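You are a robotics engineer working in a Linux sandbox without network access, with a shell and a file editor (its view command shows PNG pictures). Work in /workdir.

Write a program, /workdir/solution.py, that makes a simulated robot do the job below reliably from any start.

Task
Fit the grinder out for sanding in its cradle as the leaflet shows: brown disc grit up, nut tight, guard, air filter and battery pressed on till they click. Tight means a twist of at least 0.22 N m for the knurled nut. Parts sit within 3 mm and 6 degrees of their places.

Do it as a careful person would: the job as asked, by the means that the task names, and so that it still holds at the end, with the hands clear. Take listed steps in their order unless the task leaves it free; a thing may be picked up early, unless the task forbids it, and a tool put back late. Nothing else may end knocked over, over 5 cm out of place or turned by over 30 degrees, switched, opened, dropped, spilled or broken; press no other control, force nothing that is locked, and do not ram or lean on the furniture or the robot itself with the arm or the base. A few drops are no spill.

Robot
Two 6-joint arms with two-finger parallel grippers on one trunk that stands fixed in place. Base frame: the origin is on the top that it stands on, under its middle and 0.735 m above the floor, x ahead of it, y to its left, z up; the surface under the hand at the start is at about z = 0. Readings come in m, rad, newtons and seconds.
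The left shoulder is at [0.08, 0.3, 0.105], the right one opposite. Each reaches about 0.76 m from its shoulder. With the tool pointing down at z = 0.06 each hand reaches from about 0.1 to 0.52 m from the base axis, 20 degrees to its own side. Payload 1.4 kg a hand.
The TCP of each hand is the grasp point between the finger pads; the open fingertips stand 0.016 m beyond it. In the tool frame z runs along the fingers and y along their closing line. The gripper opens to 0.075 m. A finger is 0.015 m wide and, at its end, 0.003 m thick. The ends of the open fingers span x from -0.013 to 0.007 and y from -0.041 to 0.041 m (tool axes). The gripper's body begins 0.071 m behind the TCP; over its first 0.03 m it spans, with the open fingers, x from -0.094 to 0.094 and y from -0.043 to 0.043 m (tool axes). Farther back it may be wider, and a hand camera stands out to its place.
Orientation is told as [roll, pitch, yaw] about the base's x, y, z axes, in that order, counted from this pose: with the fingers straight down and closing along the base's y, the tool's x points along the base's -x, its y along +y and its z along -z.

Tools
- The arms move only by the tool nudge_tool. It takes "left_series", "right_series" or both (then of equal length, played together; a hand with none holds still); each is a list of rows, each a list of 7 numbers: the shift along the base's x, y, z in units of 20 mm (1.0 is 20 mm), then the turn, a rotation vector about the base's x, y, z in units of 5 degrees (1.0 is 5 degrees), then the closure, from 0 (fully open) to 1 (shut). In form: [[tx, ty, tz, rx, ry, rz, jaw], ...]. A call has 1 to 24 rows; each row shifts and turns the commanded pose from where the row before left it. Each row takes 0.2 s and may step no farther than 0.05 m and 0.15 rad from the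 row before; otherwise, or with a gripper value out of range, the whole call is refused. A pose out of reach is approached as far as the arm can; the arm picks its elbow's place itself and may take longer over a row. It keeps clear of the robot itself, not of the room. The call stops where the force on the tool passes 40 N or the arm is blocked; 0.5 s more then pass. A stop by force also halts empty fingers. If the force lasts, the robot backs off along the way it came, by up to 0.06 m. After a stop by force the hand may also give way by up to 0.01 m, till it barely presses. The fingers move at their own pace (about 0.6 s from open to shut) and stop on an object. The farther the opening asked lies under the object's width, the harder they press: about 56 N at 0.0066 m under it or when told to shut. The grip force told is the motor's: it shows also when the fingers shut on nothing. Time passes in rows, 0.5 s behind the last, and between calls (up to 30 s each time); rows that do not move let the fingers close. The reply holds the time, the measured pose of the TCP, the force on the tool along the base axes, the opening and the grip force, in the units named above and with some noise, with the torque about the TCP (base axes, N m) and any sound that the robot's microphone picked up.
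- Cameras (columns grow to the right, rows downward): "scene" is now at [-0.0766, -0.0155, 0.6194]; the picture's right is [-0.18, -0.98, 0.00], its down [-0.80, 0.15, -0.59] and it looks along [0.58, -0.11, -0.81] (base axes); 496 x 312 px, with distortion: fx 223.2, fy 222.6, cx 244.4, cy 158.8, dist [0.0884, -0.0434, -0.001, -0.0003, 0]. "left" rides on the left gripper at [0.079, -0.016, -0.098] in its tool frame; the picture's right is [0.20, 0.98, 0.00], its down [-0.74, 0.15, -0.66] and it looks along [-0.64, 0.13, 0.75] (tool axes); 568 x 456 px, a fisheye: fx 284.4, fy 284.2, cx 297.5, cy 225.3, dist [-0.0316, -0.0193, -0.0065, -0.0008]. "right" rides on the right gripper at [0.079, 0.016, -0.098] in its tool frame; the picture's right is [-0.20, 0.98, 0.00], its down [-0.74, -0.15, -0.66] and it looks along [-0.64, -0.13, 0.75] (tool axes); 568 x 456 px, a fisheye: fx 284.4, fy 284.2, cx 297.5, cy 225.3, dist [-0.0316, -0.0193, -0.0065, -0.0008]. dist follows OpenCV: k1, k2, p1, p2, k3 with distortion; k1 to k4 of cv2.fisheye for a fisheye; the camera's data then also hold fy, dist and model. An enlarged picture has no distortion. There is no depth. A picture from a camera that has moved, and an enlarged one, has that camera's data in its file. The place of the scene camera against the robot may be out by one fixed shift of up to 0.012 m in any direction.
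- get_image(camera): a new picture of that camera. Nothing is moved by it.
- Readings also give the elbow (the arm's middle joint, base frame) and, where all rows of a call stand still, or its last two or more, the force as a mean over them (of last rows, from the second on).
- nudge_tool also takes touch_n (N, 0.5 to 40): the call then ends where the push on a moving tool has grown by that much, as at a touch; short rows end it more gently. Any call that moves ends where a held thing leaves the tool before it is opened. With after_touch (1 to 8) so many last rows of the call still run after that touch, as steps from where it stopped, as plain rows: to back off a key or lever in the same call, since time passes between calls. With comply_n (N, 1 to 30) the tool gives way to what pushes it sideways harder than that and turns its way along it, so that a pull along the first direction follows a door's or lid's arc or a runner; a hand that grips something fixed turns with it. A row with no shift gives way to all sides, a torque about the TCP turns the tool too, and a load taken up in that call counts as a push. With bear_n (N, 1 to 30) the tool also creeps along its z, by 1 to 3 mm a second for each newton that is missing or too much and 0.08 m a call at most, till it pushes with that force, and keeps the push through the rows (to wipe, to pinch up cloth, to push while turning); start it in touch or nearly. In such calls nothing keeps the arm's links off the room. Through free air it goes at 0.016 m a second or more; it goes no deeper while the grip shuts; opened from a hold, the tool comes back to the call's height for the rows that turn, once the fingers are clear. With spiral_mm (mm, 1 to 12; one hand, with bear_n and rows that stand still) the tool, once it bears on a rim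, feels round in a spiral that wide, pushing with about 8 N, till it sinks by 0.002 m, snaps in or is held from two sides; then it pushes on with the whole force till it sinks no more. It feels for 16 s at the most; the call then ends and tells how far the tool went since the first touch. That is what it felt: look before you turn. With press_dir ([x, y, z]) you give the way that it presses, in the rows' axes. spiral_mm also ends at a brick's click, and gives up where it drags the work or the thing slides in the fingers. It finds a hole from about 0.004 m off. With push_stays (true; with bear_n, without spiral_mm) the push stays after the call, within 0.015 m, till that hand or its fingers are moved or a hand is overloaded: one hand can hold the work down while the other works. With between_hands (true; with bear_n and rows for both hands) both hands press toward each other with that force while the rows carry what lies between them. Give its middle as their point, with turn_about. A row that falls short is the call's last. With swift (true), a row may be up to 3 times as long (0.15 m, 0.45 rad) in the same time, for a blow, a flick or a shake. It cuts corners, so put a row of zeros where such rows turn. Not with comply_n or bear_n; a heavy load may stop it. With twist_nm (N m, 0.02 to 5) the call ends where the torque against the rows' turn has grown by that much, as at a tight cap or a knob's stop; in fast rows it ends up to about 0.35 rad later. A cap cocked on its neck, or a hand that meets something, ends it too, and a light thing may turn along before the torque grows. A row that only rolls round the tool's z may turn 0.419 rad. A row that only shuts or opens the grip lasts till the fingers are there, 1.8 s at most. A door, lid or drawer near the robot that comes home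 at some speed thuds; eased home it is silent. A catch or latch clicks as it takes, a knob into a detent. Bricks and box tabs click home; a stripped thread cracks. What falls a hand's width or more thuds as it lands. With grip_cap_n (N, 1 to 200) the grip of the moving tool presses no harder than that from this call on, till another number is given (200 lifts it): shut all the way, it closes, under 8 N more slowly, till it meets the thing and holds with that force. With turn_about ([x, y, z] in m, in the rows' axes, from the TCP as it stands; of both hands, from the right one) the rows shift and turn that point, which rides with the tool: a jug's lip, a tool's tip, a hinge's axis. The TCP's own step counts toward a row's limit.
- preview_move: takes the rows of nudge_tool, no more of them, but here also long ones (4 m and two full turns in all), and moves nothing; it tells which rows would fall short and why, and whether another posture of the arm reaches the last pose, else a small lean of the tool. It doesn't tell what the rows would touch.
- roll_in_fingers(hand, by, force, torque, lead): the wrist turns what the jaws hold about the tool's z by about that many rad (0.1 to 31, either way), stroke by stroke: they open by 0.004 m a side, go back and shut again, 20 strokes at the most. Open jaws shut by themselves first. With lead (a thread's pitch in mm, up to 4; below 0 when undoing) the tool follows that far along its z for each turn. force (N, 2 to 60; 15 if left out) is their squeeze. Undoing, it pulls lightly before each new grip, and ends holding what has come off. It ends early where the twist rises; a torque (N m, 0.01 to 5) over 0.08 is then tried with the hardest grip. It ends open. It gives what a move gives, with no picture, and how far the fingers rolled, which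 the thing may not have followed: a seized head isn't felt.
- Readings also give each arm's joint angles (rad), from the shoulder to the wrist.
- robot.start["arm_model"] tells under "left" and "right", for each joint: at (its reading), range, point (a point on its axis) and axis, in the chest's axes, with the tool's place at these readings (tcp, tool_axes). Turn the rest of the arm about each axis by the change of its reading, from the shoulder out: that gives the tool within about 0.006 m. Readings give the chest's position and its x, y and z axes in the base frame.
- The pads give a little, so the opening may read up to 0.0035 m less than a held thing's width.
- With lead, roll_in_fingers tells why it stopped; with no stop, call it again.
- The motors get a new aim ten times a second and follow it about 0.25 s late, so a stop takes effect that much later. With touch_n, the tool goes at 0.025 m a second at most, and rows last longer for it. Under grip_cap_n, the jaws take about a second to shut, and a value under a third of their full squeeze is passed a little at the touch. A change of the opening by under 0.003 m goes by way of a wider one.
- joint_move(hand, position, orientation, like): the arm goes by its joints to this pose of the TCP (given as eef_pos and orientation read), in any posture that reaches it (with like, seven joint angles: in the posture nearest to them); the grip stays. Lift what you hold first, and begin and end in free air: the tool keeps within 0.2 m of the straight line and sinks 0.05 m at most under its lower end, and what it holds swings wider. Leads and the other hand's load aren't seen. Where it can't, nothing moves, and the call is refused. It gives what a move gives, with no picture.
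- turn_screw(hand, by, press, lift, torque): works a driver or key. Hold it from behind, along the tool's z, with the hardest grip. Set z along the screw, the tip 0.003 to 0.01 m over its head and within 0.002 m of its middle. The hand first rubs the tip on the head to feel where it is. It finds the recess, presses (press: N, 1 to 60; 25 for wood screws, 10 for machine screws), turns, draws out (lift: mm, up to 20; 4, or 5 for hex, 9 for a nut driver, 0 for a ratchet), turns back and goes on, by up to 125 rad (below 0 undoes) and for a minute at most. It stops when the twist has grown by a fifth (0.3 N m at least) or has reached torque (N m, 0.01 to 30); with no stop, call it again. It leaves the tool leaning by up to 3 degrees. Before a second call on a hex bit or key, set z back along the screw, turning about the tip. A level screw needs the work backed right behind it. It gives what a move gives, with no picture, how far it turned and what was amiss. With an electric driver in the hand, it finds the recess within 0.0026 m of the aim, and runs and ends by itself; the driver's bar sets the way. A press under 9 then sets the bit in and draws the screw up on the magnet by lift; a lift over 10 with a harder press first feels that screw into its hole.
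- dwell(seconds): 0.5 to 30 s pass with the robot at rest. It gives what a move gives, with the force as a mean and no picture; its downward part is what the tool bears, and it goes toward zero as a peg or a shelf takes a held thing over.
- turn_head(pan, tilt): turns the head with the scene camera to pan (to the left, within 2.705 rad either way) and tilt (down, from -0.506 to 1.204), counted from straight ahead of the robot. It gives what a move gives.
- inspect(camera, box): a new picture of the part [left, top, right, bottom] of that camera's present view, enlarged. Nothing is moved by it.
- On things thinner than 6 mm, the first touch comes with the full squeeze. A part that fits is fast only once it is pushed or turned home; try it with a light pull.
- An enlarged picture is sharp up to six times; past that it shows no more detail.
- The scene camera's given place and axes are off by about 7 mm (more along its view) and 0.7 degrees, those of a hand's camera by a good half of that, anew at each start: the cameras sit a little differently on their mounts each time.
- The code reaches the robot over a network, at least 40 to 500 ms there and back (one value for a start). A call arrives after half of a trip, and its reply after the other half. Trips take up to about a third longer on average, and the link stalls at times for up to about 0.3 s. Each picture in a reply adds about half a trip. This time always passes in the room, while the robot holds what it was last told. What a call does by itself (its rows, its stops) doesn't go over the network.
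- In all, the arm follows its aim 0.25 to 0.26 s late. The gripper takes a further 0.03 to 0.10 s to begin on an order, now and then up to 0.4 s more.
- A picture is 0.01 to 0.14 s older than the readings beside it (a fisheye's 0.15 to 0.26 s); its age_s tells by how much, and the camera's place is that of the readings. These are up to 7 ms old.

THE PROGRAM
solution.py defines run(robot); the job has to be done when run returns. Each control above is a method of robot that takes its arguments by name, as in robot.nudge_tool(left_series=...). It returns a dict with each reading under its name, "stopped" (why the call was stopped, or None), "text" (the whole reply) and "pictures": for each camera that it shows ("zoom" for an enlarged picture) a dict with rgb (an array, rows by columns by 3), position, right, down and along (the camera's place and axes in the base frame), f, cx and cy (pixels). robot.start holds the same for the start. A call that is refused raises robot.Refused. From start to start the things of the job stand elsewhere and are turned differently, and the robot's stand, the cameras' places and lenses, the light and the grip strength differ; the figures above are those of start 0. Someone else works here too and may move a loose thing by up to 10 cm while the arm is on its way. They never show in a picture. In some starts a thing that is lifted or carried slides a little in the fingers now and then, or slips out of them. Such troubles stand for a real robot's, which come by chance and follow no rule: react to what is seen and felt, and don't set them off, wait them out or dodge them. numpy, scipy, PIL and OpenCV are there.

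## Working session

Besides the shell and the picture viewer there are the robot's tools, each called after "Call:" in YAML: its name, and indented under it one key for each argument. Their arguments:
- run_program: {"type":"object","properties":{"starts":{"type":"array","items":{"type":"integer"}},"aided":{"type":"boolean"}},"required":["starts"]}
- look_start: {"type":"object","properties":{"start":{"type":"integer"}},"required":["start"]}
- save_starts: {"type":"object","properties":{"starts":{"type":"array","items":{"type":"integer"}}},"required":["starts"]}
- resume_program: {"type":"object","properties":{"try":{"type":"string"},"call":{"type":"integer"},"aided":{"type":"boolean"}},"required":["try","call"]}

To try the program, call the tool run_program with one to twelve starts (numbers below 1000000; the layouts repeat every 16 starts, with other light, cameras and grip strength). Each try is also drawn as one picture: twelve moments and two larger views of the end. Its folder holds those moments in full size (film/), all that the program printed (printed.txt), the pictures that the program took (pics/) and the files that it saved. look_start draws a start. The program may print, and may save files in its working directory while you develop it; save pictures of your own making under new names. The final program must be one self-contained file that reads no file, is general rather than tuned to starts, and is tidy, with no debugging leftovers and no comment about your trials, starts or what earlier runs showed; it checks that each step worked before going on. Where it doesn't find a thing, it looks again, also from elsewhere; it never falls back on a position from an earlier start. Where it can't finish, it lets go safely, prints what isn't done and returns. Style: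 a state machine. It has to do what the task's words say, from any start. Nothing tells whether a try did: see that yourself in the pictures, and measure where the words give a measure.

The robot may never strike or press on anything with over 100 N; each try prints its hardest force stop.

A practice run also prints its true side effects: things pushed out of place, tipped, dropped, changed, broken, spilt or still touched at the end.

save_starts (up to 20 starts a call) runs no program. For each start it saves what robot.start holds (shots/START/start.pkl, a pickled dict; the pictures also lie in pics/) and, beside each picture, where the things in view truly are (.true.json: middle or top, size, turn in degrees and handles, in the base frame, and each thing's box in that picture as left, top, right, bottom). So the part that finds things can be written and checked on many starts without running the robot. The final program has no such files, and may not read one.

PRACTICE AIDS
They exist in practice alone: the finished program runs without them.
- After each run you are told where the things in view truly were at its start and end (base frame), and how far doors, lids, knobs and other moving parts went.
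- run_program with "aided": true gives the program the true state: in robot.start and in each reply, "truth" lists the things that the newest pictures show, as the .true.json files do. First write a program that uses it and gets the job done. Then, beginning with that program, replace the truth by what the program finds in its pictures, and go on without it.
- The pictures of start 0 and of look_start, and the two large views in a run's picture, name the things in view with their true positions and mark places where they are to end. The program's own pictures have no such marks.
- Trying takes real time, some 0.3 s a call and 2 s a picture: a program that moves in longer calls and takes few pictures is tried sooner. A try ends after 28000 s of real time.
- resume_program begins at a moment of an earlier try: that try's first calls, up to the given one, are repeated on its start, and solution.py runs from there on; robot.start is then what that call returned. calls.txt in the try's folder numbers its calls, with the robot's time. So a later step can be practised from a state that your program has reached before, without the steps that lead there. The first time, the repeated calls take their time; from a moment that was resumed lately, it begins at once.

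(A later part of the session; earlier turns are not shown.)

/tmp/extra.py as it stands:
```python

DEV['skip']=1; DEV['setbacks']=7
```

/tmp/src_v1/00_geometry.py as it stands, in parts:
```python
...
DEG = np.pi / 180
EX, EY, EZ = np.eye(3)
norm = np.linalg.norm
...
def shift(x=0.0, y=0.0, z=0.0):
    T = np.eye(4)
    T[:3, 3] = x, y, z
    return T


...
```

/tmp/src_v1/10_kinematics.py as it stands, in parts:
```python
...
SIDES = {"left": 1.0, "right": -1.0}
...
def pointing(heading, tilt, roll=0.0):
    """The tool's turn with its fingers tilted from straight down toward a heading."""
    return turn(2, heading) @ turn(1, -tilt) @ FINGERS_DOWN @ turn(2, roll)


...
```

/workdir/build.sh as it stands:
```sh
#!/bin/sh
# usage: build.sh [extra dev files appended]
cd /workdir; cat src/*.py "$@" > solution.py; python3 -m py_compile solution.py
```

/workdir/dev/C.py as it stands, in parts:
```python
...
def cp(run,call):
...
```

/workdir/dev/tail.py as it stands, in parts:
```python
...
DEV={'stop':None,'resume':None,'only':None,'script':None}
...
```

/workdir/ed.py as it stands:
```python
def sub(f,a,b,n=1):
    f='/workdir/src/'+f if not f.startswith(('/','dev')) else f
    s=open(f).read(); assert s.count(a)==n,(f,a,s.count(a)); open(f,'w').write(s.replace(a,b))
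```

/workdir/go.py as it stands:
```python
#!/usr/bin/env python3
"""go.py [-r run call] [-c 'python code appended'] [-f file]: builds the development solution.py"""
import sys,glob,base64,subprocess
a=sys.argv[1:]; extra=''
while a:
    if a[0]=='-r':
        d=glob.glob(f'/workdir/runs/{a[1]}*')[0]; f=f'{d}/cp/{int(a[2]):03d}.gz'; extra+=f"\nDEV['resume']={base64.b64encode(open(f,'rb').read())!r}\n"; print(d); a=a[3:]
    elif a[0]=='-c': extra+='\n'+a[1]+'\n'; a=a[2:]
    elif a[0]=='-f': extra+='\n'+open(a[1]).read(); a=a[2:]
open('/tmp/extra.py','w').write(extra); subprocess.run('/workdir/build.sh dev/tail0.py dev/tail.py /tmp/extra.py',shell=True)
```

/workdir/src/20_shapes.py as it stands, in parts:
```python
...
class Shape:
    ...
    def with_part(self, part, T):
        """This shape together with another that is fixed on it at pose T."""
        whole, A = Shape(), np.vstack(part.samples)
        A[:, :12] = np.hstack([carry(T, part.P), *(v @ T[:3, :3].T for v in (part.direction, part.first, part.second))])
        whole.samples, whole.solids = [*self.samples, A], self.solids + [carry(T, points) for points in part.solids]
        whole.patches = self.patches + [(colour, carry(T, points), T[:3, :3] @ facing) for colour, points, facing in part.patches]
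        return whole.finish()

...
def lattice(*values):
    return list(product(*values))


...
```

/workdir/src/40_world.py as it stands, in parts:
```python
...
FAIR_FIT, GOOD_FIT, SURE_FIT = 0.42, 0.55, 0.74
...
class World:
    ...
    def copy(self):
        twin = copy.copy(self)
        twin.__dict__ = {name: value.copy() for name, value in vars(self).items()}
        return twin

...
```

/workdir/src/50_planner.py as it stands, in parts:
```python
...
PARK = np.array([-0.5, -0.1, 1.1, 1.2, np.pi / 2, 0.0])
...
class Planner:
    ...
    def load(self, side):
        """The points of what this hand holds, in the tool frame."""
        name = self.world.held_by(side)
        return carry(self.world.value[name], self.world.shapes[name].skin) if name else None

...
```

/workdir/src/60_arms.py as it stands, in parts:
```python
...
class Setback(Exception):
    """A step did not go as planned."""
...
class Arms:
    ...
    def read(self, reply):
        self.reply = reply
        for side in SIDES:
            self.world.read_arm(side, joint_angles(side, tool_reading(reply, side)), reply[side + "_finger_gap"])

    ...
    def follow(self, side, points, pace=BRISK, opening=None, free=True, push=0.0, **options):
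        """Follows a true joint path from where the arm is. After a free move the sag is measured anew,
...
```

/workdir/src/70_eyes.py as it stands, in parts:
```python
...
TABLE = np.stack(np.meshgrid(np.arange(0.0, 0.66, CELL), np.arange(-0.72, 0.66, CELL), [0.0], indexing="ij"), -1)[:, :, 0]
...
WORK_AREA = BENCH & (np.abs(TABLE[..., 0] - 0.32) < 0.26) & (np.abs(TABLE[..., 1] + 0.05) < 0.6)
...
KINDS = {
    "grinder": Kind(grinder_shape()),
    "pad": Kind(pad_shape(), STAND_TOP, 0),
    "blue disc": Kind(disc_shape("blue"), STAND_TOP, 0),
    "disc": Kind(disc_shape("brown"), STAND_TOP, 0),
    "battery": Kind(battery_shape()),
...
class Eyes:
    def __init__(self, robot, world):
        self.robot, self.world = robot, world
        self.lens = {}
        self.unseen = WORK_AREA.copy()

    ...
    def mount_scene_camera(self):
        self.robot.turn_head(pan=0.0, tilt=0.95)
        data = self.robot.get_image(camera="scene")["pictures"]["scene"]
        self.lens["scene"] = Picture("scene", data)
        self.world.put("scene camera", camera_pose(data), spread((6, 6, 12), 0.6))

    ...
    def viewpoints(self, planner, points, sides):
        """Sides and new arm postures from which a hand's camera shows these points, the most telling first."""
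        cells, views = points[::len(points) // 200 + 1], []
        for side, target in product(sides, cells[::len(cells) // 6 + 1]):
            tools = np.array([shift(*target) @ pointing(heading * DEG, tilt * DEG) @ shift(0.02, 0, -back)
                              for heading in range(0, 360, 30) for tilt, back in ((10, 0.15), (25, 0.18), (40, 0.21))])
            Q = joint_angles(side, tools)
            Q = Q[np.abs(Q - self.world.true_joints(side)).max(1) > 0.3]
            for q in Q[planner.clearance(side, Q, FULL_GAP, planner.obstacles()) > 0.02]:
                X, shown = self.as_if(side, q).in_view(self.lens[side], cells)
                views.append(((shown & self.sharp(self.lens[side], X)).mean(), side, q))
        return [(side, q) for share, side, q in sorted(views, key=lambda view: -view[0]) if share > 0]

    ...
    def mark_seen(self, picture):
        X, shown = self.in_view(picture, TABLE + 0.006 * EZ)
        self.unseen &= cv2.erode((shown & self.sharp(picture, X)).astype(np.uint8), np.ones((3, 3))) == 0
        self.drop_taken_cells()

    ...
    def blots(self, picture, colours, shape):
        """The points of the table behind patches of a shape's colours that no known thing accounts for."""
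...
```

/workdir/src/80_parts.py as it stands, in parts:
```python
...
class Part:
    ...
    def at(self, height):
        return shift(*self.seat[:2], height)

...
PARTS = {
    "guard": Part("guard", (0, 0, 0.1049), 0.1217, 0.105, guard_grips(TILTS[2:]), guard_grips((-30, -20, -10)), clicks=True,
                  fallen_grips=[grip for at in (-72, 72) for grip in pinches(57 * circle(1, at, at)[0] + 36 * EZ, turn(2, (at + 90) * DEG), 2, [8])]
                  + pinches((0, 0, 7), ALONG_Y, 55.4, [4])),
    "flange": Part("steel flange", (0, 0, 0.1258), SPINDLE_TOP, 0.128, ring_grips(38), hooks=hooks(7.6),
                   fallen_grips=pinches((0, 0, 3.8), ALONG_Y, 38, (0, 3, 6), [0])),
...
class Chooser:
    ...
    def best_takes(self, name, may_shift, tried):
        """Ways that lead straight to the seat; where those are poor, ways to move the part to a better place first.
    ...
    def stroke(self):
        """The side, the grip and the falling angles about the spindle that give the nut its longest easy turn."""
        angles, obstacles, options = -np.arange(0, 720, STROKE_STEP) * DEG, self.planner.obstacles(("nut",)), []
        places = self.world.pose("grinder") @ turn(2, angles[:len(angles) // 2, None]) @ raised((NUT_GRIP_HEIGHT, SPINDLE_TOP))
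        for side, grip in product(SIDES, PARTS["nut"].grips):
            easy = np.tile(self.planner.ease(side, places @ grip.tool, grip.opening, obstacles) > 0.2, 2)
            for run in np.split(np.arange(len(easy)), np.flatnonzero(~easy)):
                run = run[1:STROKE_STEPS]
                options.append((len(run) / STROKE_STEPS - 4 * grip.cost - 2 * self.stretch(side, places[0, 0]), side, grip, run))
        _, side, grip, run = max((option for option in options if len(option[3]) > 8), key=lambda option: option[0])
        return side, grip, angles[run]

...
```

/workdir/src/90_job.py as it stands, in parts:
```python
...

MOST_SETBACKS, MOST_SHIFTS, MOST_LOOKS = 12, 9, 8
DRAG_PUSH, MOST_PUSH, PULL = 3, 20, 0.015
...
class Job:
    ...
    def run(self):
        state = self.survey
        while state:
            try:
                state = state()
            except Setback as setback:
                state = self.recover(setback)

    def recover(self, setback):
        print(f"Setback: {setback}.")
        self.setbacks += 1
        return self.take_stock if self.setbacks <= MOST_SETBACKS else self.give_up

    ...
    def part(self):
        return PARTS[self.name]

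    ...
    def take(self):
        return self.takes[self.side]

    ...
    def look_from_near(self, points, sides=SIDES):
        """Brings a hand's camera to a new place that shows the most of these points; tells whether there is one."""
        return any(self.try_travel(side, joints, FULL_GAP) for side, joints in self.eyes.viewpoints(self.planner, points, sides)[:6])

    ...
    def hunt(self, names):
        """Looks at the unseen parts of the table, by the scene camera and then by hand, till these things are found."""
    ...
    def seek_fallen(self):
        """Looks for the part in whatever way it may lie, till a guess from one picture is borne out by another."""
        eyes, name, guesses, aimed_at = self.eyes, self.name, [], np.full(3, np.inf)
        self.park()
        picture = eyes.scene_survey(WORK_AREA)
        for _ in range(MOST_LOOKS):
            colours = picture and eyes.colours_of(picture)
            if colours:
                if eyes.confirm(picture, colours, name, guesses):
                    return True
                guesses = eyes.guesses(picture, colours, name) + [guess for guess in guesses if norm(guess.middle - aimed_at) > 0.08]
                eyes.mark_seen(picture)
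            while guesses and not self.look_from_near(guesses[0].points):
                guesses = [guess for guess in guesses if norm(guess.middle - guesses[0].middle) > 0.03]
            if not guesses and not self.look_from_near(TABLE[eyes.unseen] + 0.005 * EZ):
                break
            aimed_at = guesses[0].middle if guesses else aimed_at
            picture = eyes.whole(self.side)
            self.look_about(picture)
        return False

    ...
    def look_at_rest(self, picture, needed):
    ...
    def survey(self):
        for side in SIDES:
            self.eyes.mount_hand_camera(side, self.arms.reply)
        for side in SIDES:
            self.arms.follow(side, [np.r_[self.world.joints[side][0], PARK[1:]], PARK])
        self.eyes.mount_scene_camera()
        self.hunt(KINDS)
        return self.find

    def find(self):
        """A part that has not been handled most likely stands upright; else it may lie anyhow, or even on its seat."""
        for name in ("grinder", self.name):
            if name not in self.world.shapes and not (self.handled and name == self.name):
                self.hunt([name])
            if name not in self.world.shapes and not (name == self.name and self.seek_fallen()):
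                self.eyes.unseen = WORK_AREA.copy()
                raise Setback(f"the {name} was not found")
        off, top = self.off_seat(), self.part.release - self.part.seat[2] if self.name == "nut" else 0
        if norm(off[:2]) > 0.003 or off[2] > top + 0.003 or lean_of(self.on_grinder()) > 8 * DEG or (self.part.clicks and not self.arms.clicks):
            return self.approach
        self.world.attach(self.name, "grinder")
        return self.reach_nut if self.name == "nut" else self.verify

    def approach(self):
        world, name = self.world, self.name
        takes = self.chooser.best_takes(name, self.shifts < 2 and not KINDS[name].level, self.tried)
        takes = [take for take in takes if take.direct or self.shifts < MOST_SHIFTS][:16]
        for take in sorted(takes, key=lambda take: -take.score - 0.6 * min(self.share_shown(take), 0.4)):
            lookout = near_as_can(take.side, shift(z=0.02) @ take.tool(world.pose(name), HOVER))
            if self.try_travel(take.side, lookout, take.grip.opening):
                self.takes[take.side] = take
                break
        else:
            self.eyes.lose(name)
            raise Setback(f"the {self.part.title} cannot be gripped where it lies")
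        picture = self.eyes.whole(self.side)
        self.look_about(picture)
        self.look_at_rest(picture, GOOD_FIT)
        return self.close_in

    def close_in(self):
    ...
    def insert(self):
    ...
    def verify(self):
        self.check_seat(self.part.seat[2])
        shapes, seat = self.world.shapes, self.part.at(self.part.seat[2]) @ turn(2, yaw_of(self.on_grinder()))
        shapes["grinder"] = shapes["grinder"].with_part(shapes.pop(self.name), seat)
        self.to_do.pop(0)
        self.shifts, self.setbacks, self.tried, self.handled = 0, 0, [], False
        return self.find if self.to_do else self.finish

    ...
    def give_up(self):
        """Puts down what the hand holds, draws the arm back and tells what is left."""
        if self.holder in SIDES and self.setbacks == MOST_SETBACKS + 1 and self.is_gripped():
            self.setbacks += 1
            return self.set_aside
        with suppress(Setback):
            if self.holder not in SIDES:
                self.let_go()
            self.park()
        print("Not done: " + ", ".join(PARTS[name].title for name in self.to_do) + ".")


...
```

```bash
cd /workdir && cat dev/tail0.py dev/tail.py; cat b.sh s.sh q.sh p.sh; cat dev/feas.py
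```

```text
# ======================================= development harness =======================================
import pickle, time, os, sys, traceback
np.set_printoptions(precision=1, suppress=True, linewidth=200)
class Logged:
    def __init__(s, robot):
        s._r, s.log, s.start, s.Refused, s.n, s.truth = robot, [], robot.start, robot.Refused, 0, {}
        s._add('start', {}, robot.start)
    def _add(s, name, kw, r):
        d = {k: v for k, v in r.items()}
        d['pictures'] = {c: dict(p) for c, p in r.get('pictures', {}).items()}
        s.log.append((name, kw, d))
        for t in r.get('truth') or []: s.truth[t['name']] = t
    def __getattr__(s, name):
        def call(**kw):
            r = getattr(s._r, name)(**kw); s.n += 1; s._add(name, kw, r)
            return r
        return call
    def save(s):
        pickle.dump(s.log, open('log.pkl', 'wb'))
TN={'guard':'black guard','flange':'steel flange','nut':'knurled nut','pad':'red backing pad','disc':'brown sanding disc','blue disc':'blue sanding disc','filter':'orange air filter','battery':'battery pack','grinder':'cordless grinder'}
DEV={'stop':None,'resume':None,'only':None,'script':None}
_J=[None,None]; _T0=time.time()
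_LOG=open('dev.txt','w')
def say(*a): print(f"[{_J[1].n:3d} {time.time()-_T0:4.0f}s]",*a,flush=True,file=_LOG)
def _overlay(W,pic,name,q):
    if not hasattr(pic,'im'): pic.im=pic.rgb.copy(); pic.n=_J[1].n; pic.k=0
    T=W.relative(name,pic.camera+' camera')[0]
    u=pic.edges_of(W.shape(name),T,W.hider(W.eye(pic.camera),(name,),pic.camera))[0]
    for p in u: cv2.circle(pic.im,tuple(int(round(v*16)) for v in p),10,(0,255,0) if q>=FAIR_FIT else (255,0,255),-1,cv2.LINE_AA,4)
    pic.k+=1; cv2.putText(pic.im,f"{pic.n} {name} {q:.2f}",(3,13*pic.k),0,0.45,(255,255,0),1)
    os.makedirs('ov',exist_ok=True); cv2.imwrite(f"ov/{pic.n:03d}.jpg",pic.im[...,::-1])
def _wrap_fit(m):
    f0=getattr(World,m)
    def f(W,pic,name,*a,**k):
        if W is not _J[0].world: return f0(W,pic,name,*a,**k)
        c=pic.camera+' camera'; before=W.relative(name,c)[0]; fit=f0(W,pic,name,*a,**k); d=to_twist(inverse(before)@W.relative(name,c)[0])
        say(f"    {m} {pic.camera} {name} q{fit.quality:.2f} n{fit.count} d",d[:3]*1000,d[3:]/DEG); _overlay(W,pic,name,fit.quality)
        return fit
    setattr(World,m,f)
for _m in('observe','track'): _wrap_fit(_m)
def status():
    J,R=_J; o=''
    if J.to_do and J.name in J.world.shapes and 'grinder' in J.world.shapes:
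        T,H=J.world.relative(J.name,'grinder'); sd=np.sqrt(np.diag(H@J.world.covariance@H.T))
        if norm(J.off_seat()[:2])<0.03: o+=f" off {J.off_seat()*1000} sd {sd[:3]*1000} lean {lean_of(T)/DEG:.1f} yaw {yaw_of(T)/DEG:.1f}"
    if J.to_do:
        t=R.truth.get(TN[J.name])
        if t: o+=f" TRUE {np.array(t['centre'])*1000} z{t['foot_top_z'][0]*1000:.0f} tilt {t['tilt']} yaw {t['yaw']}"
    return o+f" gap {J.world.gap[J.side]*1000:.1f} F {np.array(J.arms.reply[J.side+'_force'])}"
def _wrap(cls,m,show):
    f0=getattr(cls,m)
    def f(s,*a,**k):
        r=f0(s,*a,**k); show(s,a,k,r); return r
    f.__name__=m
    setattr(cls,m,f)
_wrap(Job,'look_at_seat',lambda s,a,k,r: say('  seat',status()))
_wrap(Job,'verify',lambda s,a,k,r: say('  verified'))
def _played(s,a,k,r):
    txt=[l for l in s.reply['text'].split('\n') if not l.startswith(('left_','right_','clock','chest','head','left joints','right joints','stops so far'))]
    if r or txt: say('  PLAY',r,txt)
_wrap(Arms,'play',_played)
def checkpoint(state):
    J,R=_J; W=J.world; os.makedirs('cp',exist_ok=True)
    takes={s:dict(vars(t),grip=vars(t.grip)) for s,t in J.takes.items()}
    d=dict(state=state,world={k:v for k,v in vars(W).items() if k!='shapes'},shapes=list(W.shapes),gr=(W.shapes['grinder'].samples,W.shapes['grinder'].solids) if 'grinder' in W.shapes else None,leaf=W.shapes['leaflet'].high[1]*2000 if 'leaflet' in W.shapes else 0,
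      arms={k:v for k,v in vars(J.arms).items() if k not in('robot','world','reply')},unseen=J.eyes.unseen,lens={c:dict(rgb=np.zeros_like(p.rgb),f=p.focal[0],fy=p.focal[1],cx=p.centre[0],cy=p.centre[1],model=p.model,dist=p.dist) for c,p in J.eyes.lens.items()},
      job={k:v for k,v in vars(J).items() if k not in('world','arms','eyes','planner','chooser','takes','tried')},takes=takes,n=R.n,truth=R.truth)
    import gzip; pickle.dump(d,gzip.open(f'cp/{R.n:03d}.gz','wb'))
def restore(blob):
    import gzip,base64
    J,R=_J; d=pickle.loads(gzip.decompress(base64.b64decode(blob))); W=J.world; W.__dict__.update(d['world'])
    W.shapes={n:KINDS[n].shape if n in KINDS else cradle_shape() if n=='cradle' else leaflet_shape(d['leaf']) if n=='leaflet' else stand_shape() for n in d['shapes'] if 'lump' not in n}
    if d.get('gr'): g=Shape(); g.samples,g.solids=d['gr']; g.patches=KINDS['grinder'].shape.patches; W.shapes['grinder']=g.finish()
    J.arms.__dict__.update(d['arms']); J.eyes.unseen=d['unseen']; J.eyes.lens={c:Picture(c,p) for c,p in d['lens'].items()}
    J.__dict__.update(d['job']); R.n=d['n']; R.truth=d['truth']
    J.takes={s:Take(**dict(t,grip=Grip(**t['grip']))) for s,t in d.get('takes',{J.side:d.get('take')}).items() if t}
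    return d['state']
def run(robot):
    R=Logged(robot); 
    if DEV['resume']:
        class A0: start=dict(robot.start)
        if 'left_eef_pos' not in robot.start: R.start=dict({s+k:v for s in SIDES for k,v in(('_eef_pos',[.4,0,.1]),('_orientation',[0,0,0]),('_finger_gap',0.07),('_force',[0,0,0]))},text='')
    J=Job(R); _J[:]=J,R
    if DEV['only']: J.to_do=list(DEV['only'])
    state=getattr(J,restore(DEV['resume'])) if DEV['resume'] else J.survey
    try:
        if DEV['script']: state=DEV['script'](J,state)
        while state:
            checkpoint(state.__name__)
            say('==',state.__name__,J.to_do[:1],J.side,status() if J.to_do else '')
            if DEV['stop'] and DEV['stop'](J,state.__name__): break
            try: state=state()
            except Setback as e: say('SETBACK',e); state=J.recover(e)
    except Exception: say('Traceback',traceback.format_exc()); raise
    finally: R.save()
_wrap(Job,'is_on_seat',lambda s,a,k,r: say('  on_seat',a,r,status()))
_wrap(Job,'twist',lambda s,a,k,r: say(f"  twist {r:.2f} raw {s.arms.reply[s.side+'_wrist_torque'][2]:.2f} hand",(inverse(s.world.pose('grinder'))@s.world.pose(s.side)@inverse(s.take.grip.tool))[:3,3]*1000,status()))
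_wrap(Job,'close_in',lambda s,a,k,r: say('  take',s.side,'direct' if s.take.direct else 'shift',f'{s.take.score:.2f} miss',(inverse(s.take.tool(s.world.pose(s.name)))@s.world.pose(s.side))[:3,3]*1000))
_wrap(Arms,'settle',lambda s,a,k,r: say('  settle miss',(s.world.pose(a[0])-a[1])[:3,3]*1000))
def _lost(J,s):
    if J.setbacks>=DEV.get("setbacks",99): J.setbacks=MOST_SETBACKS
    J.nf=getattr(J,'nf',0)+1 if s=='take_stock' and J.name not in J.world.shapes else getattr(J,'nf',0) if s=='find' else 0
    return J.nf>3
DEV['stop']=_lost
def _gave(J):
    say('GIVE UP',J.name)
    if J.holder in SIDES or 'skip' not in DEV: return _g0(J)
    J.to_do.pop(0); J.tried=[]; J.shifts=J.setbacks=0; J.handled=False; return J.find if J.to_do else J.finish
_g0=Job.give_up; _gave.__name__='give_up'; Job.give_up=_gave
def _screw(J):
    if J.turns>DEV.get('turns',99): J.let_go(); J.to_do.pop(0); J.tried=[]; J.shifts=J.setbacks=0; J.handled=False; return J.find
    return _s0(J)
_s0=Job.screw; _screw.__name__='screw'; Job.screw=_screw
_wrap(Arms,'renew_aim',lambda s,a,k,r: 'joint_move'==_J[1].log[-1][0] and say('  renewed',_J[1].log[-1][1],s.reply['text'].split('\n')[-1],s.reply[a[0]+'_eef_pos'],s.reply[a[0]+'_orientation']))
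_oa=World.observe_all
def _observe_all(W,pic,names):
    c=pic.camera+' camera'; before=W.eye(pic.camera); r=_oa(W,pic,names); d=to_twist(inverse(before)@W.eye(pic.camera))
    if W is _J[0].world:
        qs=[W.copy().fit(pic,n)[0] for n in names]; say(f"    about {pic.camera} {r}",' '.join(f"{n}:{q.quality:.2f}/{q.count}" for n,q in zip(names,qs)),'d',d[:3]*1000,d[3:]/DEG)
        for n,q in zip(names,qs): _overlay(W,pic,n,q.quality)
    return r
World.observe_all=_observe_all
# forced drops: DEV['drop']={part: rows after the grasp}
_play1=Arms.play
def _play(s,side,aims,openings=None,**o):
    J=_J[0]; D=DEV.get('drop') or {}
    if J.to_do and J.name in D and J.holder==side and len(aims)>1 and 'fell' not in o:
        k=D[J.name]
        if k>=len(aims): D[J.name]-=len(aims)
        else:
            del D[J.name]; aims=list(aims)[:k+2]; wide=min(J.world.gap[side]+0.03,FULL_GAP)
            _play1(s,side,aims,[0.0]*(len(aims)-2)+[wide]*2); _play1(s,side,[s.aim[side]]*3,FULL_GAP); _play1(s,side,[s.aim[side]],0.0)
            say('DROPPED',J.name,J.world.pose(side)[:3,3]*1000); return 'the held thing left the tool'
    return _play1(s,side,aims,openings,**o)
Arms.play=_play
def random_drops(J,parts,low=7,high=26):
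    r=np.random.default_rng(int(J.arms.robot.start['pictures']['scene']['rgb'].sum())); DEV['drop']={p:int(r.integers(low,high)) for p in parts}; say('drops',DEV['drop'])
_f0=Arms.follow
def _follow(s,side,points,pace=BRISK,*a,**k):
    try: return _f0(s,side,points,pace,*a,**k)
    finally:
        if np.isfinite(points).all():
            m=norm((s.world.pose(side)-tool_pose(side,np.array(points)[-1]))[:3,3])*1000
            if m>10: say(f"  MISS {m:.0f} pace {pace} free {k.get('free',True)} held {s.world.held_by(side)} F {norm(s.reply[side+'_force']):.0f}")
Arms.follow=_follow
_wrap(Job,'is_threaded',lambda s,a,k,r: say('  threaded',r))
#!/bin/sh
# b.sh RUN: setbacks etc. of all starts of a batch
for d in $(ls -d /workdir/runs/$1_start* | sort -V); do n=$(basename $d); echo "--- $n: $(tail -1 $(/workdir/f.sh $n) | cut -c1-60)"; /workdir/s.sh $n 125 | grep -v "verified\|take_stock\| take \|fitted out"; done
#!/bin/sh
# s.sh RUN: only the notable events
grep -h "SETBACK\|PLAY\|GIVE\|verified\|Traceback\|Error\|== drag\|== set_aside\|  take \|== take_stock\|Not done\|fitted out" $(/workdir/f.sh $1) | sed -e 's/  */ /g' -e 's/\[ /[/g' -e 's/ F \[.*//' -e 's/; the commanded.*//' -e 's/ sd \[[^]]*\]//' | grep -v "PLAY None ..heard: snap..$" | cut -c1-${2:-150}
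#!/bin/sh
# q.sh RUN from to: compact
/workdir/p.sh $1 ${2:-0} ${3:-9999} 300 | grep -v "track\|observe\|^Setback" | sed -e 's/ F \[.*//' -e "s/\['\([a-z]*\)'\]/\1/" -e 's/np.float64(\(0\.[0-9]\{4\}\)[0-9]*)/\1/' | awk '/== (find|approach|close_in|grasp|lift|align|insert|press|release|verify|screw)/{print $1,$2,$4,$5,$6; next} {print}' | cut -c1-${4:-135}
#!/bin/sh
# p.sh RUN [from to]: short view of a run's prints
f=$(/workdir/f.sh $1)
sed -e 's/ sd \[[^]]*\]//' -e 's/  */ /g' -e 's/\[ /[/g' $f | awk -v a=${2:-0} -v b=${3:-99999} '{n=$1; gsub(/\[/,"",n); if (n+0>=a && n+0<=b || n+0==0) print}' | cut -c1-${4:-170}
exec(open('/workdir/dev/C.py').read())
np.set_printoptions(precision=0,suppress=True)
for run in sys.argv[2:]:
    o=run[4:]; seen=set()
    for l in open(f'/workdir/runs/{run}/dev.txt'):
        if "== approach" in l:
            c=int(l[1:].split()[0]); J=cp(run,c)
            if J.name in seen or J.name not in sys.argv[1].split(',') or J.name not in J.world.shapes: continue
            seen.add(J.name); T=J.chooser.best_takes(J.name,True,[]); t=T[0] if T else None
            o+=f" | {J.name} "+(f"{describe(J.world,J.name,t)}{'D' if t.slide is not None else ''} e{t.ease:.2f}" if t else 'NONE')
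    print(o,flush=True)
```

```bash
cd /workdir && cat src/40_world.py; cat dev/C.py
```

```text
# ---------------------------------------------------------------------------------------------------------------------
# What is known about the room: a Kalman filter over the things' poses and the errors of the arms and cameras
# ---------------------------------------------------------------------------------------------------------------------

JOINT_OFFSET = np.array([19, 10, 10, 36, 26, 50]) * 1e-3
JOINT_SLACK = np.array([3.0, 2.0, 2.0, 3.5, 3.5, 3.5]) * 1e-3
FAIR_FIT, GOOD_FIT, SURE_FIT = 0.42, 0.55, 0.74


def spread(shifts, turns):
    """The covariance of a twist, from its deviations in mm and in degrees."""
    return np.diag(np.r_[np.broadcast_to(shifts, 3) * MM, np.broadcast_to(turns, 3) * DEG] ** 2)


class World:
    """Each unknown is a pose against its parent, or a set of six joint errors. The hands are frames too."""

    def __init__(self):
        self.value, self.parent, self.slot, self.shapes = {}, {}, {}, {}
        self.covariance = np.zeros((0, 0))
        self.joints, self.gap = {}, {}
        for side in SIDES:
            self.put(side + " offset", np.zeros(6), np.diag(JOINT_OFFSET ** 2))
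            self.put(side + " slack", np.zeros(6), np.diag(JOINT_SLACK ** 2))

    def copy(self):
        twin = copy.copy(self)
        twin.__dict__ = {name: value.copy() for name, value in vars(self).items()}
        return twin

    def put(self, name, value, covariance, parent=None):
        if name not in self.slot:
            self.slot[name] = slice(len(self.covariance), len(self.covariance) + 6)
            self.covariance = np.pad(self.covariance, (0, 6))
        k = self.slot[name]
        self.value[name], self.parent[name] = value, parent
        self.covariance[k, :] = self.covariance[:, k] = 0
        self.covariance[k, k] = covariance

    def add(self, name, shape, T, covariance, parent=None):
        self.put(name, T, covariance, parent)
        self.shapes[name] = shape

    def put_seen(self, camera, name, shape, T):
        """Adds a thing that lies at rest where the camera shows it; its place shares the camera's error."""
        self.add(name, shape, inverse(self.eye(camera)) @ T, spread((8, 8, 20), 5), camera + " camera")
        self.attach(name, None)
        self.rest(name, T)

    def put_guessed(self, camera, name, shape, T, turns):
        """Adds a thing that may lie or lean anyhow; one picture tells little about its distance."""
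        ray, about_middle = unit(carry(inverse(T), self.eye(camera)[None, :3, 3])[0] - shape.middle), adjoint(shift(*shape.middle))
        covariance = spread(3, turns) + np.pad(np.outer(ray, ray) * 0.025 ** 2, (0, 3))
        self.add(name, shape, T, about_middle @ covariance @ about_middle.T)

    def rest(self, name, T):
        """Takes in that the thing has the height and the lean of pose T."""
        now, H = self.relative(name, None)
        H = np.kron(np.eye(2), now[:3, :3]) @ H
        flat = np.diag(np.r_[0, 0, 1 / (0.2 * MM), 1 / (0.15 * DEG), 1 / (0.15 * DEG), 0] ** 2)
        lean = np.cross(now[:3, :3] @ T[2, :3], EZ)
        self.update(H, flat, flat @ np.r_[T[:3, 3] - now[:3, 3], lean])

    def rest_if_flat(self, name):
        """The same for a thing that seems to lie with one of its sides on the table."""
        T = self.pose(name)
        up = T[:3, :3] @ T[2, :3].round()
        flat = T @ from_twist(np.r_[0, 0, 0, np.cross(up, EZ) @ T[:3, :3]])
        lowest = carry(flat, np.vstack(self.shapes[name].solids))[:, 2].min()
        if norm(up - EZ) < (0.07 if self.shapes[name].reach < 0.04 else 0.045) and lowest < 0.006:
            self.rest(name, shift(z=-lowest) @ flat)

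    def placed(self, but=()):
        """The shapes and poses of the things that do not ride in a hand."""
        return [(shape, self.pose(name)) for name, shape in self.shapes.items() if name not in but and self.parent[name] not in SIDES]

    def held_by(self, side):
        return next((name for name in self.shapes if self.parent[name] == side), None)

    def forget(self, name):
        self.shapes.pop(name, None)

    def loosen(self, name, covariance):
        self.covariance[self.slot[name], self.slot[name]] += covariance

    def read_arm(self, side, joints, gap):
        """Takes new readings; the slack in the joints is drawn anew the farther they have gone."""
        moved = np.abs(joints - self.joints.get(side, joints))
        keep, k = np.exp(-moved.sum() / 1.5 - np.minimum(moved, 0.01) * 20), self.slot[side + " slack"]
        self.value[side + " slack"] = self.value[side + " slack"] * keep
        self.covariance[k, :] *= keep[:, None]
        self.covariance[:, k] *= keep
        self.covariance[k, k] += np.diag((1 - keep ** 2) * JOINT_SLACK ** 2)
        self.joints[side], self.gap[side] = joints, gap

    def joint_error(self, side):
        return self.value[side + " offset"] + self.value[side + " slack"]

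    def true_joints(self, side):
        return self.joints[side] + self.joint_error(side)

    def frame(self, name):
        """A frame's pose, and the rates of its twist about the base frame's origin by all unknowns."""
        J = np.zeros((6, len(self.covariance)))
        if name is None:
            return np.eye(4), J
        if name in SIDES:
            q = self.true_joints(name)
            J[:, self.slot[name + " offset"]] = J[:, self.slot[name + " slack"]] = joint_twists(name, q)
            return tool_pose(name, q), J
        T, J = self.frame(self.parent[name])
        T = T @ self.value[name]
        J[:, self.slot[name]] = adjoint(T)
        return T, J

    def pose(self, name):
        return self.frame(name)[0]

    def relative(self, name, base):
        """The pose of one frame in another, and the rates of its own twist."""
        (T, J), (B, K) = self.frame(name), self.frame(base)
        return inverse(B) @ T, adjoint(inverse(T)) @ (J - K)

    def attach(self, name, parent):
        """From now on the thing moves with this parent."""
        T, H = self.relative(name, parent)
        change = np.eye(len(self.covariance))
        change[self.slot[name]] = H
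        self.value[name], self.parent[name], self.covariance = T, parent, change @ self.covariance @ change.T

    def update(self, H, information, pull):
        gain = self.covariance @ H.T @ np.linalg.inv(np.eye(6) + information @ H @ self.covariance @ H.T)
        step = gain @ pull
        self.covariance -= gain @ information @ H @ self.covariance
        self.covariance = (self.covariance + self.covariance.T) / 2
        for name, k in self.slot.items():
            value = self.value[name]
            self.value[name] = value + step[k] if value.ndim == 1 else value @ from_twist(step[k])

    def shape(self, name):
        return hand_shape(round(self.gap[name] / MM * 5) / 5) if name in SIDES else self.shapes[name]

    def balls(self, side):
        """The balls that cover an arm and its camera."""
        camera = hand_balls(side, 0)[-8:]
        return np.vstack([arm_balls(side, self.true_joints(side)), np.c_[carry(self.pose(side), camera[:, :3]), camera[:, 3]]])

    def hider(self, view, but=(), own=None):
        """A test for points in the frame of a camera at pose view: which are hidden by the things or the robot."""
        frames = [(self.shape(name), inverse(self.pose(name)) @ view)
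                  for name in (*SIDES, *self.shapes) if name not in but]
        balls = np.vstack([self.balls(side) for side in SIDES if side != own])
        centres, radii = carry(inverse(view), balls[:, :3]), balls[:, 3]

        def hidden(X):
            along = unit(X) @ centres.T
            crossed = ((centres ** 2).sum(1) - along ** 2 < radii ** 2) & (along > 0) & (along < norm(X, axis=1)[:, None])
            result = crossed.any(1)
            for shape, T in frames:
                result[~result] = shape.hides(T[:3, 3], carry(T, X[~result]))
            return result

        return hidden

    def eye(self, camera):
        return self.pose(camera + " camera")

    def fit(self, picture, name):
        T, H = self.relative(name, picture.camera + " camera")
        hidden = self.hider(self.eye(picture.camera), (name,), picture.camera)
        return fit_edges(picture, self.shape(name), T, H @ self.covariance @ H.T + spread(0.05, 0.02), hidden), H

    def take_bearings(self, picture, names, seed):
        """Where a camera's pose is vague, several things together tell it more surely than one."""
        camera, edges = picture.camera + " camera", []
        for name in names:
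            T, hidden = self.relative(name, camera)[0], self.hider(self.pose(camera), (name,), picture.camera)
            u, normals, rates = picture.edges_of(self.shapes[name], T, hidden)
            edges.append((u, normals, -rates @ adjoint(inverse(T))))
        u, normals, rates = map(np.concatenate, zip(*edges))
        H = self.relative(camera, names[0])[1]
        if len(u) > 60 and pixel_spread(rates, H @ self.covariance @ H.T) > 4:
            J = np.einsum("na,nai->ni", normals, rates)
            information = 0.4 * J.T @ J / len(u)
            self.update(H, information, information @ rough_fit(picture, u, normals, rates, H @ self.covariance @ H.T, seed))

    def observe_all(self, picture, names):
        """Learns from several standing things, if on the whole they fit the picture; tells whether they do."""
        for seed in range(3):
            twin = self.copy()
            twin.take_bearings(picture, names, seed)
            fits = [twin.observe(picture, name, GOOD_FIT) for name in names]
            if sum(fit.count for fit in fits if fit.quality >= GOOD_FIT) > 0.5 * sum(fit.count for fit in fits):
                self.__dict__ = vars(twin)
                return True
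        return False

    def observe(self, picture, name, needed=FAIR_FIT):
        """Fits one thing, or a hand's fingers, to the picture and learns from that if the fit is good enough."""
        fit, H = self.fit(picture, name)
        if fit.quality >= needed:
            self.update(H, fit.information, fit.pull)
        return fit

    def track(self, picture, name, upsets, needed=FAIR_FIT):
        """Like observe, for a thing that may have been shifted; upsets are covariances, from the least on."""
        fits = []
        for upset in upsets:
            twin = self.copy()
            twin.loosen(name, upset)
            fits.append(twin.fit(picture, name))
            if fits[0][0].quality > SURE_FIT:
                break
        best = max(fit.quality for fit, _ in fits)
        (fit, H), upset = next(pair for pair in zip(fits, upsets) if pair[0][0].quality >= best - 0.04)
        if fit.quality >= needed:
            self.loosen(name, upset)
            self.update(H, fit.information, fit.pull)
        return fit


exec(open('/workdir/dev/D.py').read())
import gzip
class _FakeRobot:
    start=dict({s+k:v for s in SIDES for k,v in(('_eef_pos',[.4,0.3*SIDES[s],.1]),('_orientation',[0,0,0]),('_finger_gap',0.07),('_force',[0,0,0]))},text='')
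def cp(run,call):
    f=(glob.glob(f'/workdir/runs/{run}/cp/{call:03d}.gz')+glob.glob(f'/workdir/runs/{run}*/cp/{call:03d}.gz'))[0]; d=pickle.load(gzip.open(f))
    J=Job(_FakeRobot()); W=J.world; W.__dict__.update(d['world'])
    W.shapes={n:KINDS[n].shape if n in KINDS else cradle_shape() if n=='cradle' else leaflet_shape(d['leaf']) if n=='leaflet' else stand_shape() for n in d['shapes']}
    if d.get('gr'): g=Shape(); g.samples,g.solids=d['gr']; g.patches=KINDS['grinder'].shape.patches; W.shapes['grinder']=g.finish()
    J.arms.__dict__.update(d['arms']); J.eyes.unseen=d['unseen']; J.eyes.lens={c:Picture(c,p) for c,p in d['lens'].items()}
    J.__dict__.update(d['job']); J.truth=d['truth']
    J.takes={s:Take(**dict(t,grip=Grip(**t['grip']))) for s,t in d.get('takes',{J.side:d.get('take')}).items() if t}
    return J
```

```bash
cd /workdir && cat > /tmp/e.py <<'EOF'
exec(open('/workdir/dev/C.py').read())
import time
def first(run):
    for l in open(f'/workdir/runs/{run}/dev.txt'):
        if "== approach" in l: return cp(run,int(l[1:].split()[0]))
for run in sys.argv[1:]:
    J=first(run); W=J.world
    if 'flange' not in W.shapes: print(run,'no flange'); continue
    t0=time.time()
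    now=J.chooser.best_takes('flange',True,[])
    tw=W.copy(); tw.shapes['grinder']=tw.shapes['grinder'].with_part(tw.shapes.pop('guard'),PARTS['guard'].at(PARTS['guard'].seat[2]))
    later=Chooser(tw).best_takes('flange',True,[])
    f=lambda T: f"{'direct' if T[0].direct else 'drag' if T[0].slide is not None else 'shift'} s{T[0].score:.2f} e{T[0].ease:.2f}" if T else 'NONE'
    print(run,int(run.split('start')[1])%16,'now',f(now),'| later',f(later),f'{time.time()-t0:.0f}s',flush=True)
EOF
ls runs | grep "^035\|^037" | tr '\n' ' '; echo; (python3 /tmp/e.py 037_start55 037_start56 037_start57 037_start58 037_start59 037_start60 037_start61 037_start62 > /tmp/e1.txt 2>&1 & python3 /tmp/e.py 037_start63 037_start64 037_start65 037_start66 $(ls runs | grep "^035" | awk -Fstart '{l=$2%16; if(l>=3&&l<=6) print}') > /tmp/e2.txt 2>&1; wait); cat /tmp/e1.txt /tmp/e2.txt
```

```text
035_start32 035_start33 035_start34 035_start35 035_start36 035_start37 035_start38 035_start39 035_start40 035_start41 035_start42 035_start43 037_start55 037_start56 037_start57 037_start58 037_start59 037_start60 037_start61 037_start62 037_start63 037_start64 037_start65 037_start66 
037_start55 7 now drag s-0.25 e0.10 | later drag s-0.25 e0.21 39s
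037_start56 8 now direct s1.21 e1.00 | later direct s1.20 e0.99 4s
037_start57 9 now drag s0.27 e0.47 | later drag s-0.23 e0.02 49s
037_start58 10 now direct s0.57 e0.49 | later direct s0.57 e0.49 1s
037_start59 11 now direct s1.06 e0.96 | later direct s1.14 e1.00 1s
037_start60 12 now direct s1.20 e0.99 | later direct s1.20 e0.99 2s
037_start61 13 now direct s1.21 e1.00 | later direct s1.21 e1.00 2s
037_start62 14 now drag s0.17 e0.48 | later drag s0.17 e0.48 17s
037_start63 15 now direct s1.21 e1.00 | later direct s1.21 e1.00 3s
037_start64 0 now direct s1.21 e1.00 | later direct s1.21 e1.00 3s
037_start65 1 now direct s0.48 e0.39 | later drag s0.93 e0.83 20s
037_start66 2 now direct s1.19 e0.92 | later direct s1.19 e0.92 4s
035_start35 3 now drag s0.36 e0.46 | later drag s0.29 e0.40 40s
035_start36 4 now direct s1.20 e1.00 | later direct s1.18 e0.94 3s
035_start37 5 now direct s1.20 e1.00 | later direct s1.18 e1.00 4s
035_start38 6 now direct s0.46 e0.43 | later direct s0.45 e0.43 2s
```

```bash
cd /workdir && ls shots | head -40 | tr '\n' ' '; ls shots/7 shots/7/pics; python3 - <<'EOF'
import json,glob
for s in (7,9,14,3,1):
    f=sorted(glob.glob(f'/workdir/shots/{s}/**/*scene*.true.json',recursive=True))[0]
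    d=json.load(open(f)); d=d if isinstance(d,list) else d.get('things',d)
    print(s,[(t['name'].split()[-1],[round(v*1000) for v in t['centre'][:2]]) for t in d])
EOF
```

```text
0 1 10 11 12 13 14 15 2 3 4 5 6 7 8 9 shots/7:
pics
start.pkl

shots/7/pics:
000_left.json
000_left.png
000_left.true.json
000_right.json
000_right.png
000_right.true.json
000_scene.json
000_scene.png
000_scene.true.json
7 [('flange', [346, 186]), ('pad', [280, 240]), ('disc', [420, 240]), ('guard', [256, -306]), ('nut', [492, -63]), ('filter', [261, -116]), ('pack', [393, -411]), ('disc', [360, 370]), ('grinder', [411, -6]), ('torch', [670, 440]), ('lid', [670, -470]), ('can', [670, -470]), ('leaflet', [647, -2])]
9 [('flange', [440, 80]), ('pad', [280, 240]), ('disc', [420, 240]), ('guard', [198, -321]), ('nut', [433, -199]), ('filter', [325, -329]), ('pack', [259, -50]), ('disc', [360, 370]), ('grinder', [411, -6]), ('torch', [670, 440]), ('lid', [670, -470]), ('can', [670, -470]), ('leaflet', [646, -30])]
14 [('flange', [327, 106]), ('pad', [280, 40]), ('disc', [420, 40]), ('guard', [120, -499]), ('nut', [308, -490]), ('filter', [172, -166]), ('pack', [491, -495]), ('disc', [360, 170]), ('torch', [670, 240])]
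3 [('flange', [451, 125]), ('pad', [280, 240]), ('disc', [420, 240]), ('guard', [168, -156]), ('nut', [463, 47]), ('filter', [128, 39]), ('pack', [427, -332]), ('disc', [360, 370]), ('grinder', [411, -6]), ('torch', [670, 440]), ('lid', [670, -470]), ('leaflet', [666, 95]), ('can', [670, -470])]
1 [('flange', [276, 173]), ('pad', [280, 240]), ('disc', [420, 240]), ('guard', [193, -317]), ('nut', [316, -274]), ('filter', [197, -71]), ('pack', [512, -333]), ('disc', [360, 370]), ('grinder', [411, -6]), ('torch', [670, 440]), ('leaflet', [631, 68]), ('lid', [670, -470]), ('can', [670, -470])]
```

```bash
cd /workdir && cat > /tmp/ed1.py <<'EOF'
from ed import sub
sub('90_job.py','''            except Setback as setback:
                state = self.recover(setback)''','''            except (Setback, self.arms.robot.Refused) as setback:
                state = self.recover(setback)''')
sub('90_job.py','''        for side in SIDES:
            self.arms.follow(side, [np.r_[self.world.joints[side][0], PARK[1:]], PARK])
        self.eyes.mount_scene_camera()
        self.hunt(KINDS)
        return self.find
''','''        self.eyes.mount_scene_camera()
        for side in SIDES:
            self.arms.follow(side, [np.r_[self.world.joints[side][0], PARK[1:]], PARK])
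        self.hunt(KINDS)
        return self.look_ahead

    def look_ahead(self):
        """A flange that has to be dragged clear is dragged at once, before the guard narrows the room."""
        takes = {"grinder", "flange"} <= set(self.world.shapes) and self.chooser.best_takes("flange", True, [])
        if takes and takes[0].slide is not None:
            self.to_do.insert(0, "flange")
        return self.find
''')
sub('90_job.py','''        self.look_at_rest(picture, GOOD_FIT)
        return self.close_in
''','''        self.look_at_rest(picture, GOOD_FIT)
        return self.go_on if name in self.to_do[1:] and (self.take.slide is None or self.shifts > 3) else self.close_in
''')
sub('90_job.py','''seat)
        self.to_do.pop(0)
''','''seat)
        return self.go_on

    def go_on(self):
        self.to_do.pop(0)
''')
sub('90_job.py','''", ".join(PARTS[name].title for name in self.to_do)''','''", ".join(part.title for name, part in PARTS.items() if name in self.to_do)''')
sub('90_job.py','''        for name in ("grinder", self.name):
            if name not in self.world.shapes and not (self.handled and name == self.name):
                self.hunt([name])
            if name not in self.world.shapes and not (name == self.name and self.seek_fallen()):
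                self.eyes.unseen = WORK_AREA.copy()
                raise Setback(f"the {name} was not found")
''','''        for name in ("grinder", self.name):
            unseen = self.eyes.unseen.copy()
            if name in self.world.shapes or (not (self.handled and name == self.name) and self.hunt([name])):
                continue
            self.eyes.unseen = unseen
            if name != self.name or not self.seek_fallen():
                self.eyes.unseen = WORK_AREA.copy()
                raise Setback(f"the {name} was not found")
''')
sub('90_job.py','''        eyes, name, guesses, aimed_at = self.eyes, self.name, [], np.full(3, np.inf)
''','''        eyes, name, guesses, blots, aimed_at = self.eyes, self.name, [], [], np.full(3, np.inf)
''')
sub('90_job.py','''                eyes.mark_seen(picture)
            while guesses and not self.look_from_near(guesses[0].points):
                guesses = [guess for guess in guesses if norm(guess.middle - guesses[0].middle) > 0.03]
            if not guesses and not self.look_from_near(TABLE[eyes.unseen] + 0.005 * EZ):
                break
''','''                eyes.mark_seen(picture)
                blots += eyes.blots(picture, colours, KINDS[name].shape)[:2] * (picture.camera == "scene")
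            while guesses and not self.look_from_near(guesses[0].points):
                guesses = [guess for guess in guesses if norm(guess.middle - guesses[0].middle) > 0.03]
            if not (guesses or self.look_from_near(TABLE[eyes.unseen] + 0.005 * EZ) or (blots and self.look_from_near(blots.pop(0) + AROUND))):
                break
''')
sub('90_job.py','''MOST_SETBACKS, MOST_SHIFTS''','''AROUND = np.array(lattice((-0.03, 0, 0.03), (-0.03, 0, 0.03), (0.01, 0.04)))

MOST_SETBACKS, MOST_SHIFTS''')
sub('70_eyes.py','''        self.lens = {}
''','''        self.lens, self.random = {}, np.random.default_rng(0)
''')
sub('70_eyes.py','''            tools = np.array([shift(*target) @ pointing(heading * DEG, tilt * DEG) @ shift(0.02, 0, -back)
                              for heading in range(0, 360, 30) for tilt''','''            headings = np.arange(0, 360, 30) + self.random.uniform(0, 30)
            tools = np.array([shift(*target) @ pointing(heading * DEG, tilt * DEG) @ shift(0.02, 0, -back)
                              for heading in headings for tilt''')
sub('80_parts.py','''        _, side, grip, run = max((option for option in options if len(option[3]) > 8), key=lambda option: option[0])
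        return''','''        options = [option for option in options if len(option[3]) > 8]
        if not options:
            raise Setback("there is no room to turn the nut")
        _, side, grip, run = max(options, key=lambda option: option[0])
        return''')
EOF
PYTHONPATH=. python3 /tmp/ed1.py && ./build.sh && python3 dev/feas.py guard 037_start65 037_start55; sed -n 1,60p src/00_geometry.py
```

```text
start65 | guard r h168 t10 S 0.57 e0.54
start55 | guard r h-54 t25 S 0.76 e1.00
"""Fits a cordless grinder out for sanding: guard, flange, pad, disc, nut, air filter, battery.

Edge models of the parts are laid on the camera pictures; a Kalman filter turns these fits into the poses of
the parts and the errors of arms and cameras. A state machine (class Job) fetches and fits one part after another.
"""
import copy
from contextlib import suppress
from dataclasses import dataclass, replace
from functools import lru_cache
from itertools import product

import cv2
import numpy as np
from scipy.spatial import ConvexHull
from scipy.spatial.transform import Rotation

# ---------------------------------------------------------------------------------------------------------------------
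# Geometry. A pose is a 4 x 4 matrix, a twist a shift followed by a rotation vector.
# ---------------------------------------------------------------------------------------------------------------------

MM = 0.001
DEG = np.pi / 180
EX, EY, EZ = np.eye(3)
norm = np.linalg.norm


def unit(v):
    v = np.asarray(v, float)
    return v / (norm(v, axis=-1, keepdims=True) + 1e-12)


def wrap(angle):
    return (angle + np.pi) % (2 * np.pi) - np.pi


def shift(x=0.0, y=0.0, z=0.0):
    T = np.eye(4)
    T[:3, 3] = x, y, z
    return T


def turn(axis, angle):
    """The turn about the x, y or z axis (0, 1, 2); an array of angles gives an array of poses."""
    i, j = (axis + 1) % 3, (axis + 2) % 3
    T = np.zeros(np.shape(angle) + (4, 4))
    T[..., 3, 3] = T[..., axis, axis] = 1
    T[..., i, i] = T[..., j, j] = np.cos(angle)
    T[..., j, i] = np.sin(angle)
    T[..., i, j] = -np.sin(angle)
    return T


def pose(position, rotation):
    T = shift(*position)
    T[:3, :3] = rotation
    return T


def inverse(T):
    return pose(-T[:3, :3].T @ T[:3, 3], T[:3, :3].T)
```

```bash
cd /workdir && python3 - <<'EOF'
s=open('dev/tail.py').read()
s=s.replace("    return J.nf>3\n","    return J.nf>3 or time.time()-_T0>DEV.get('cap',3000)\n")
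open('dev/tail.py','w').write(s)
EOF
./go.py -c "DEV['skip']=1; DEV['setbacks']=6"
```

```text
(no output)
```

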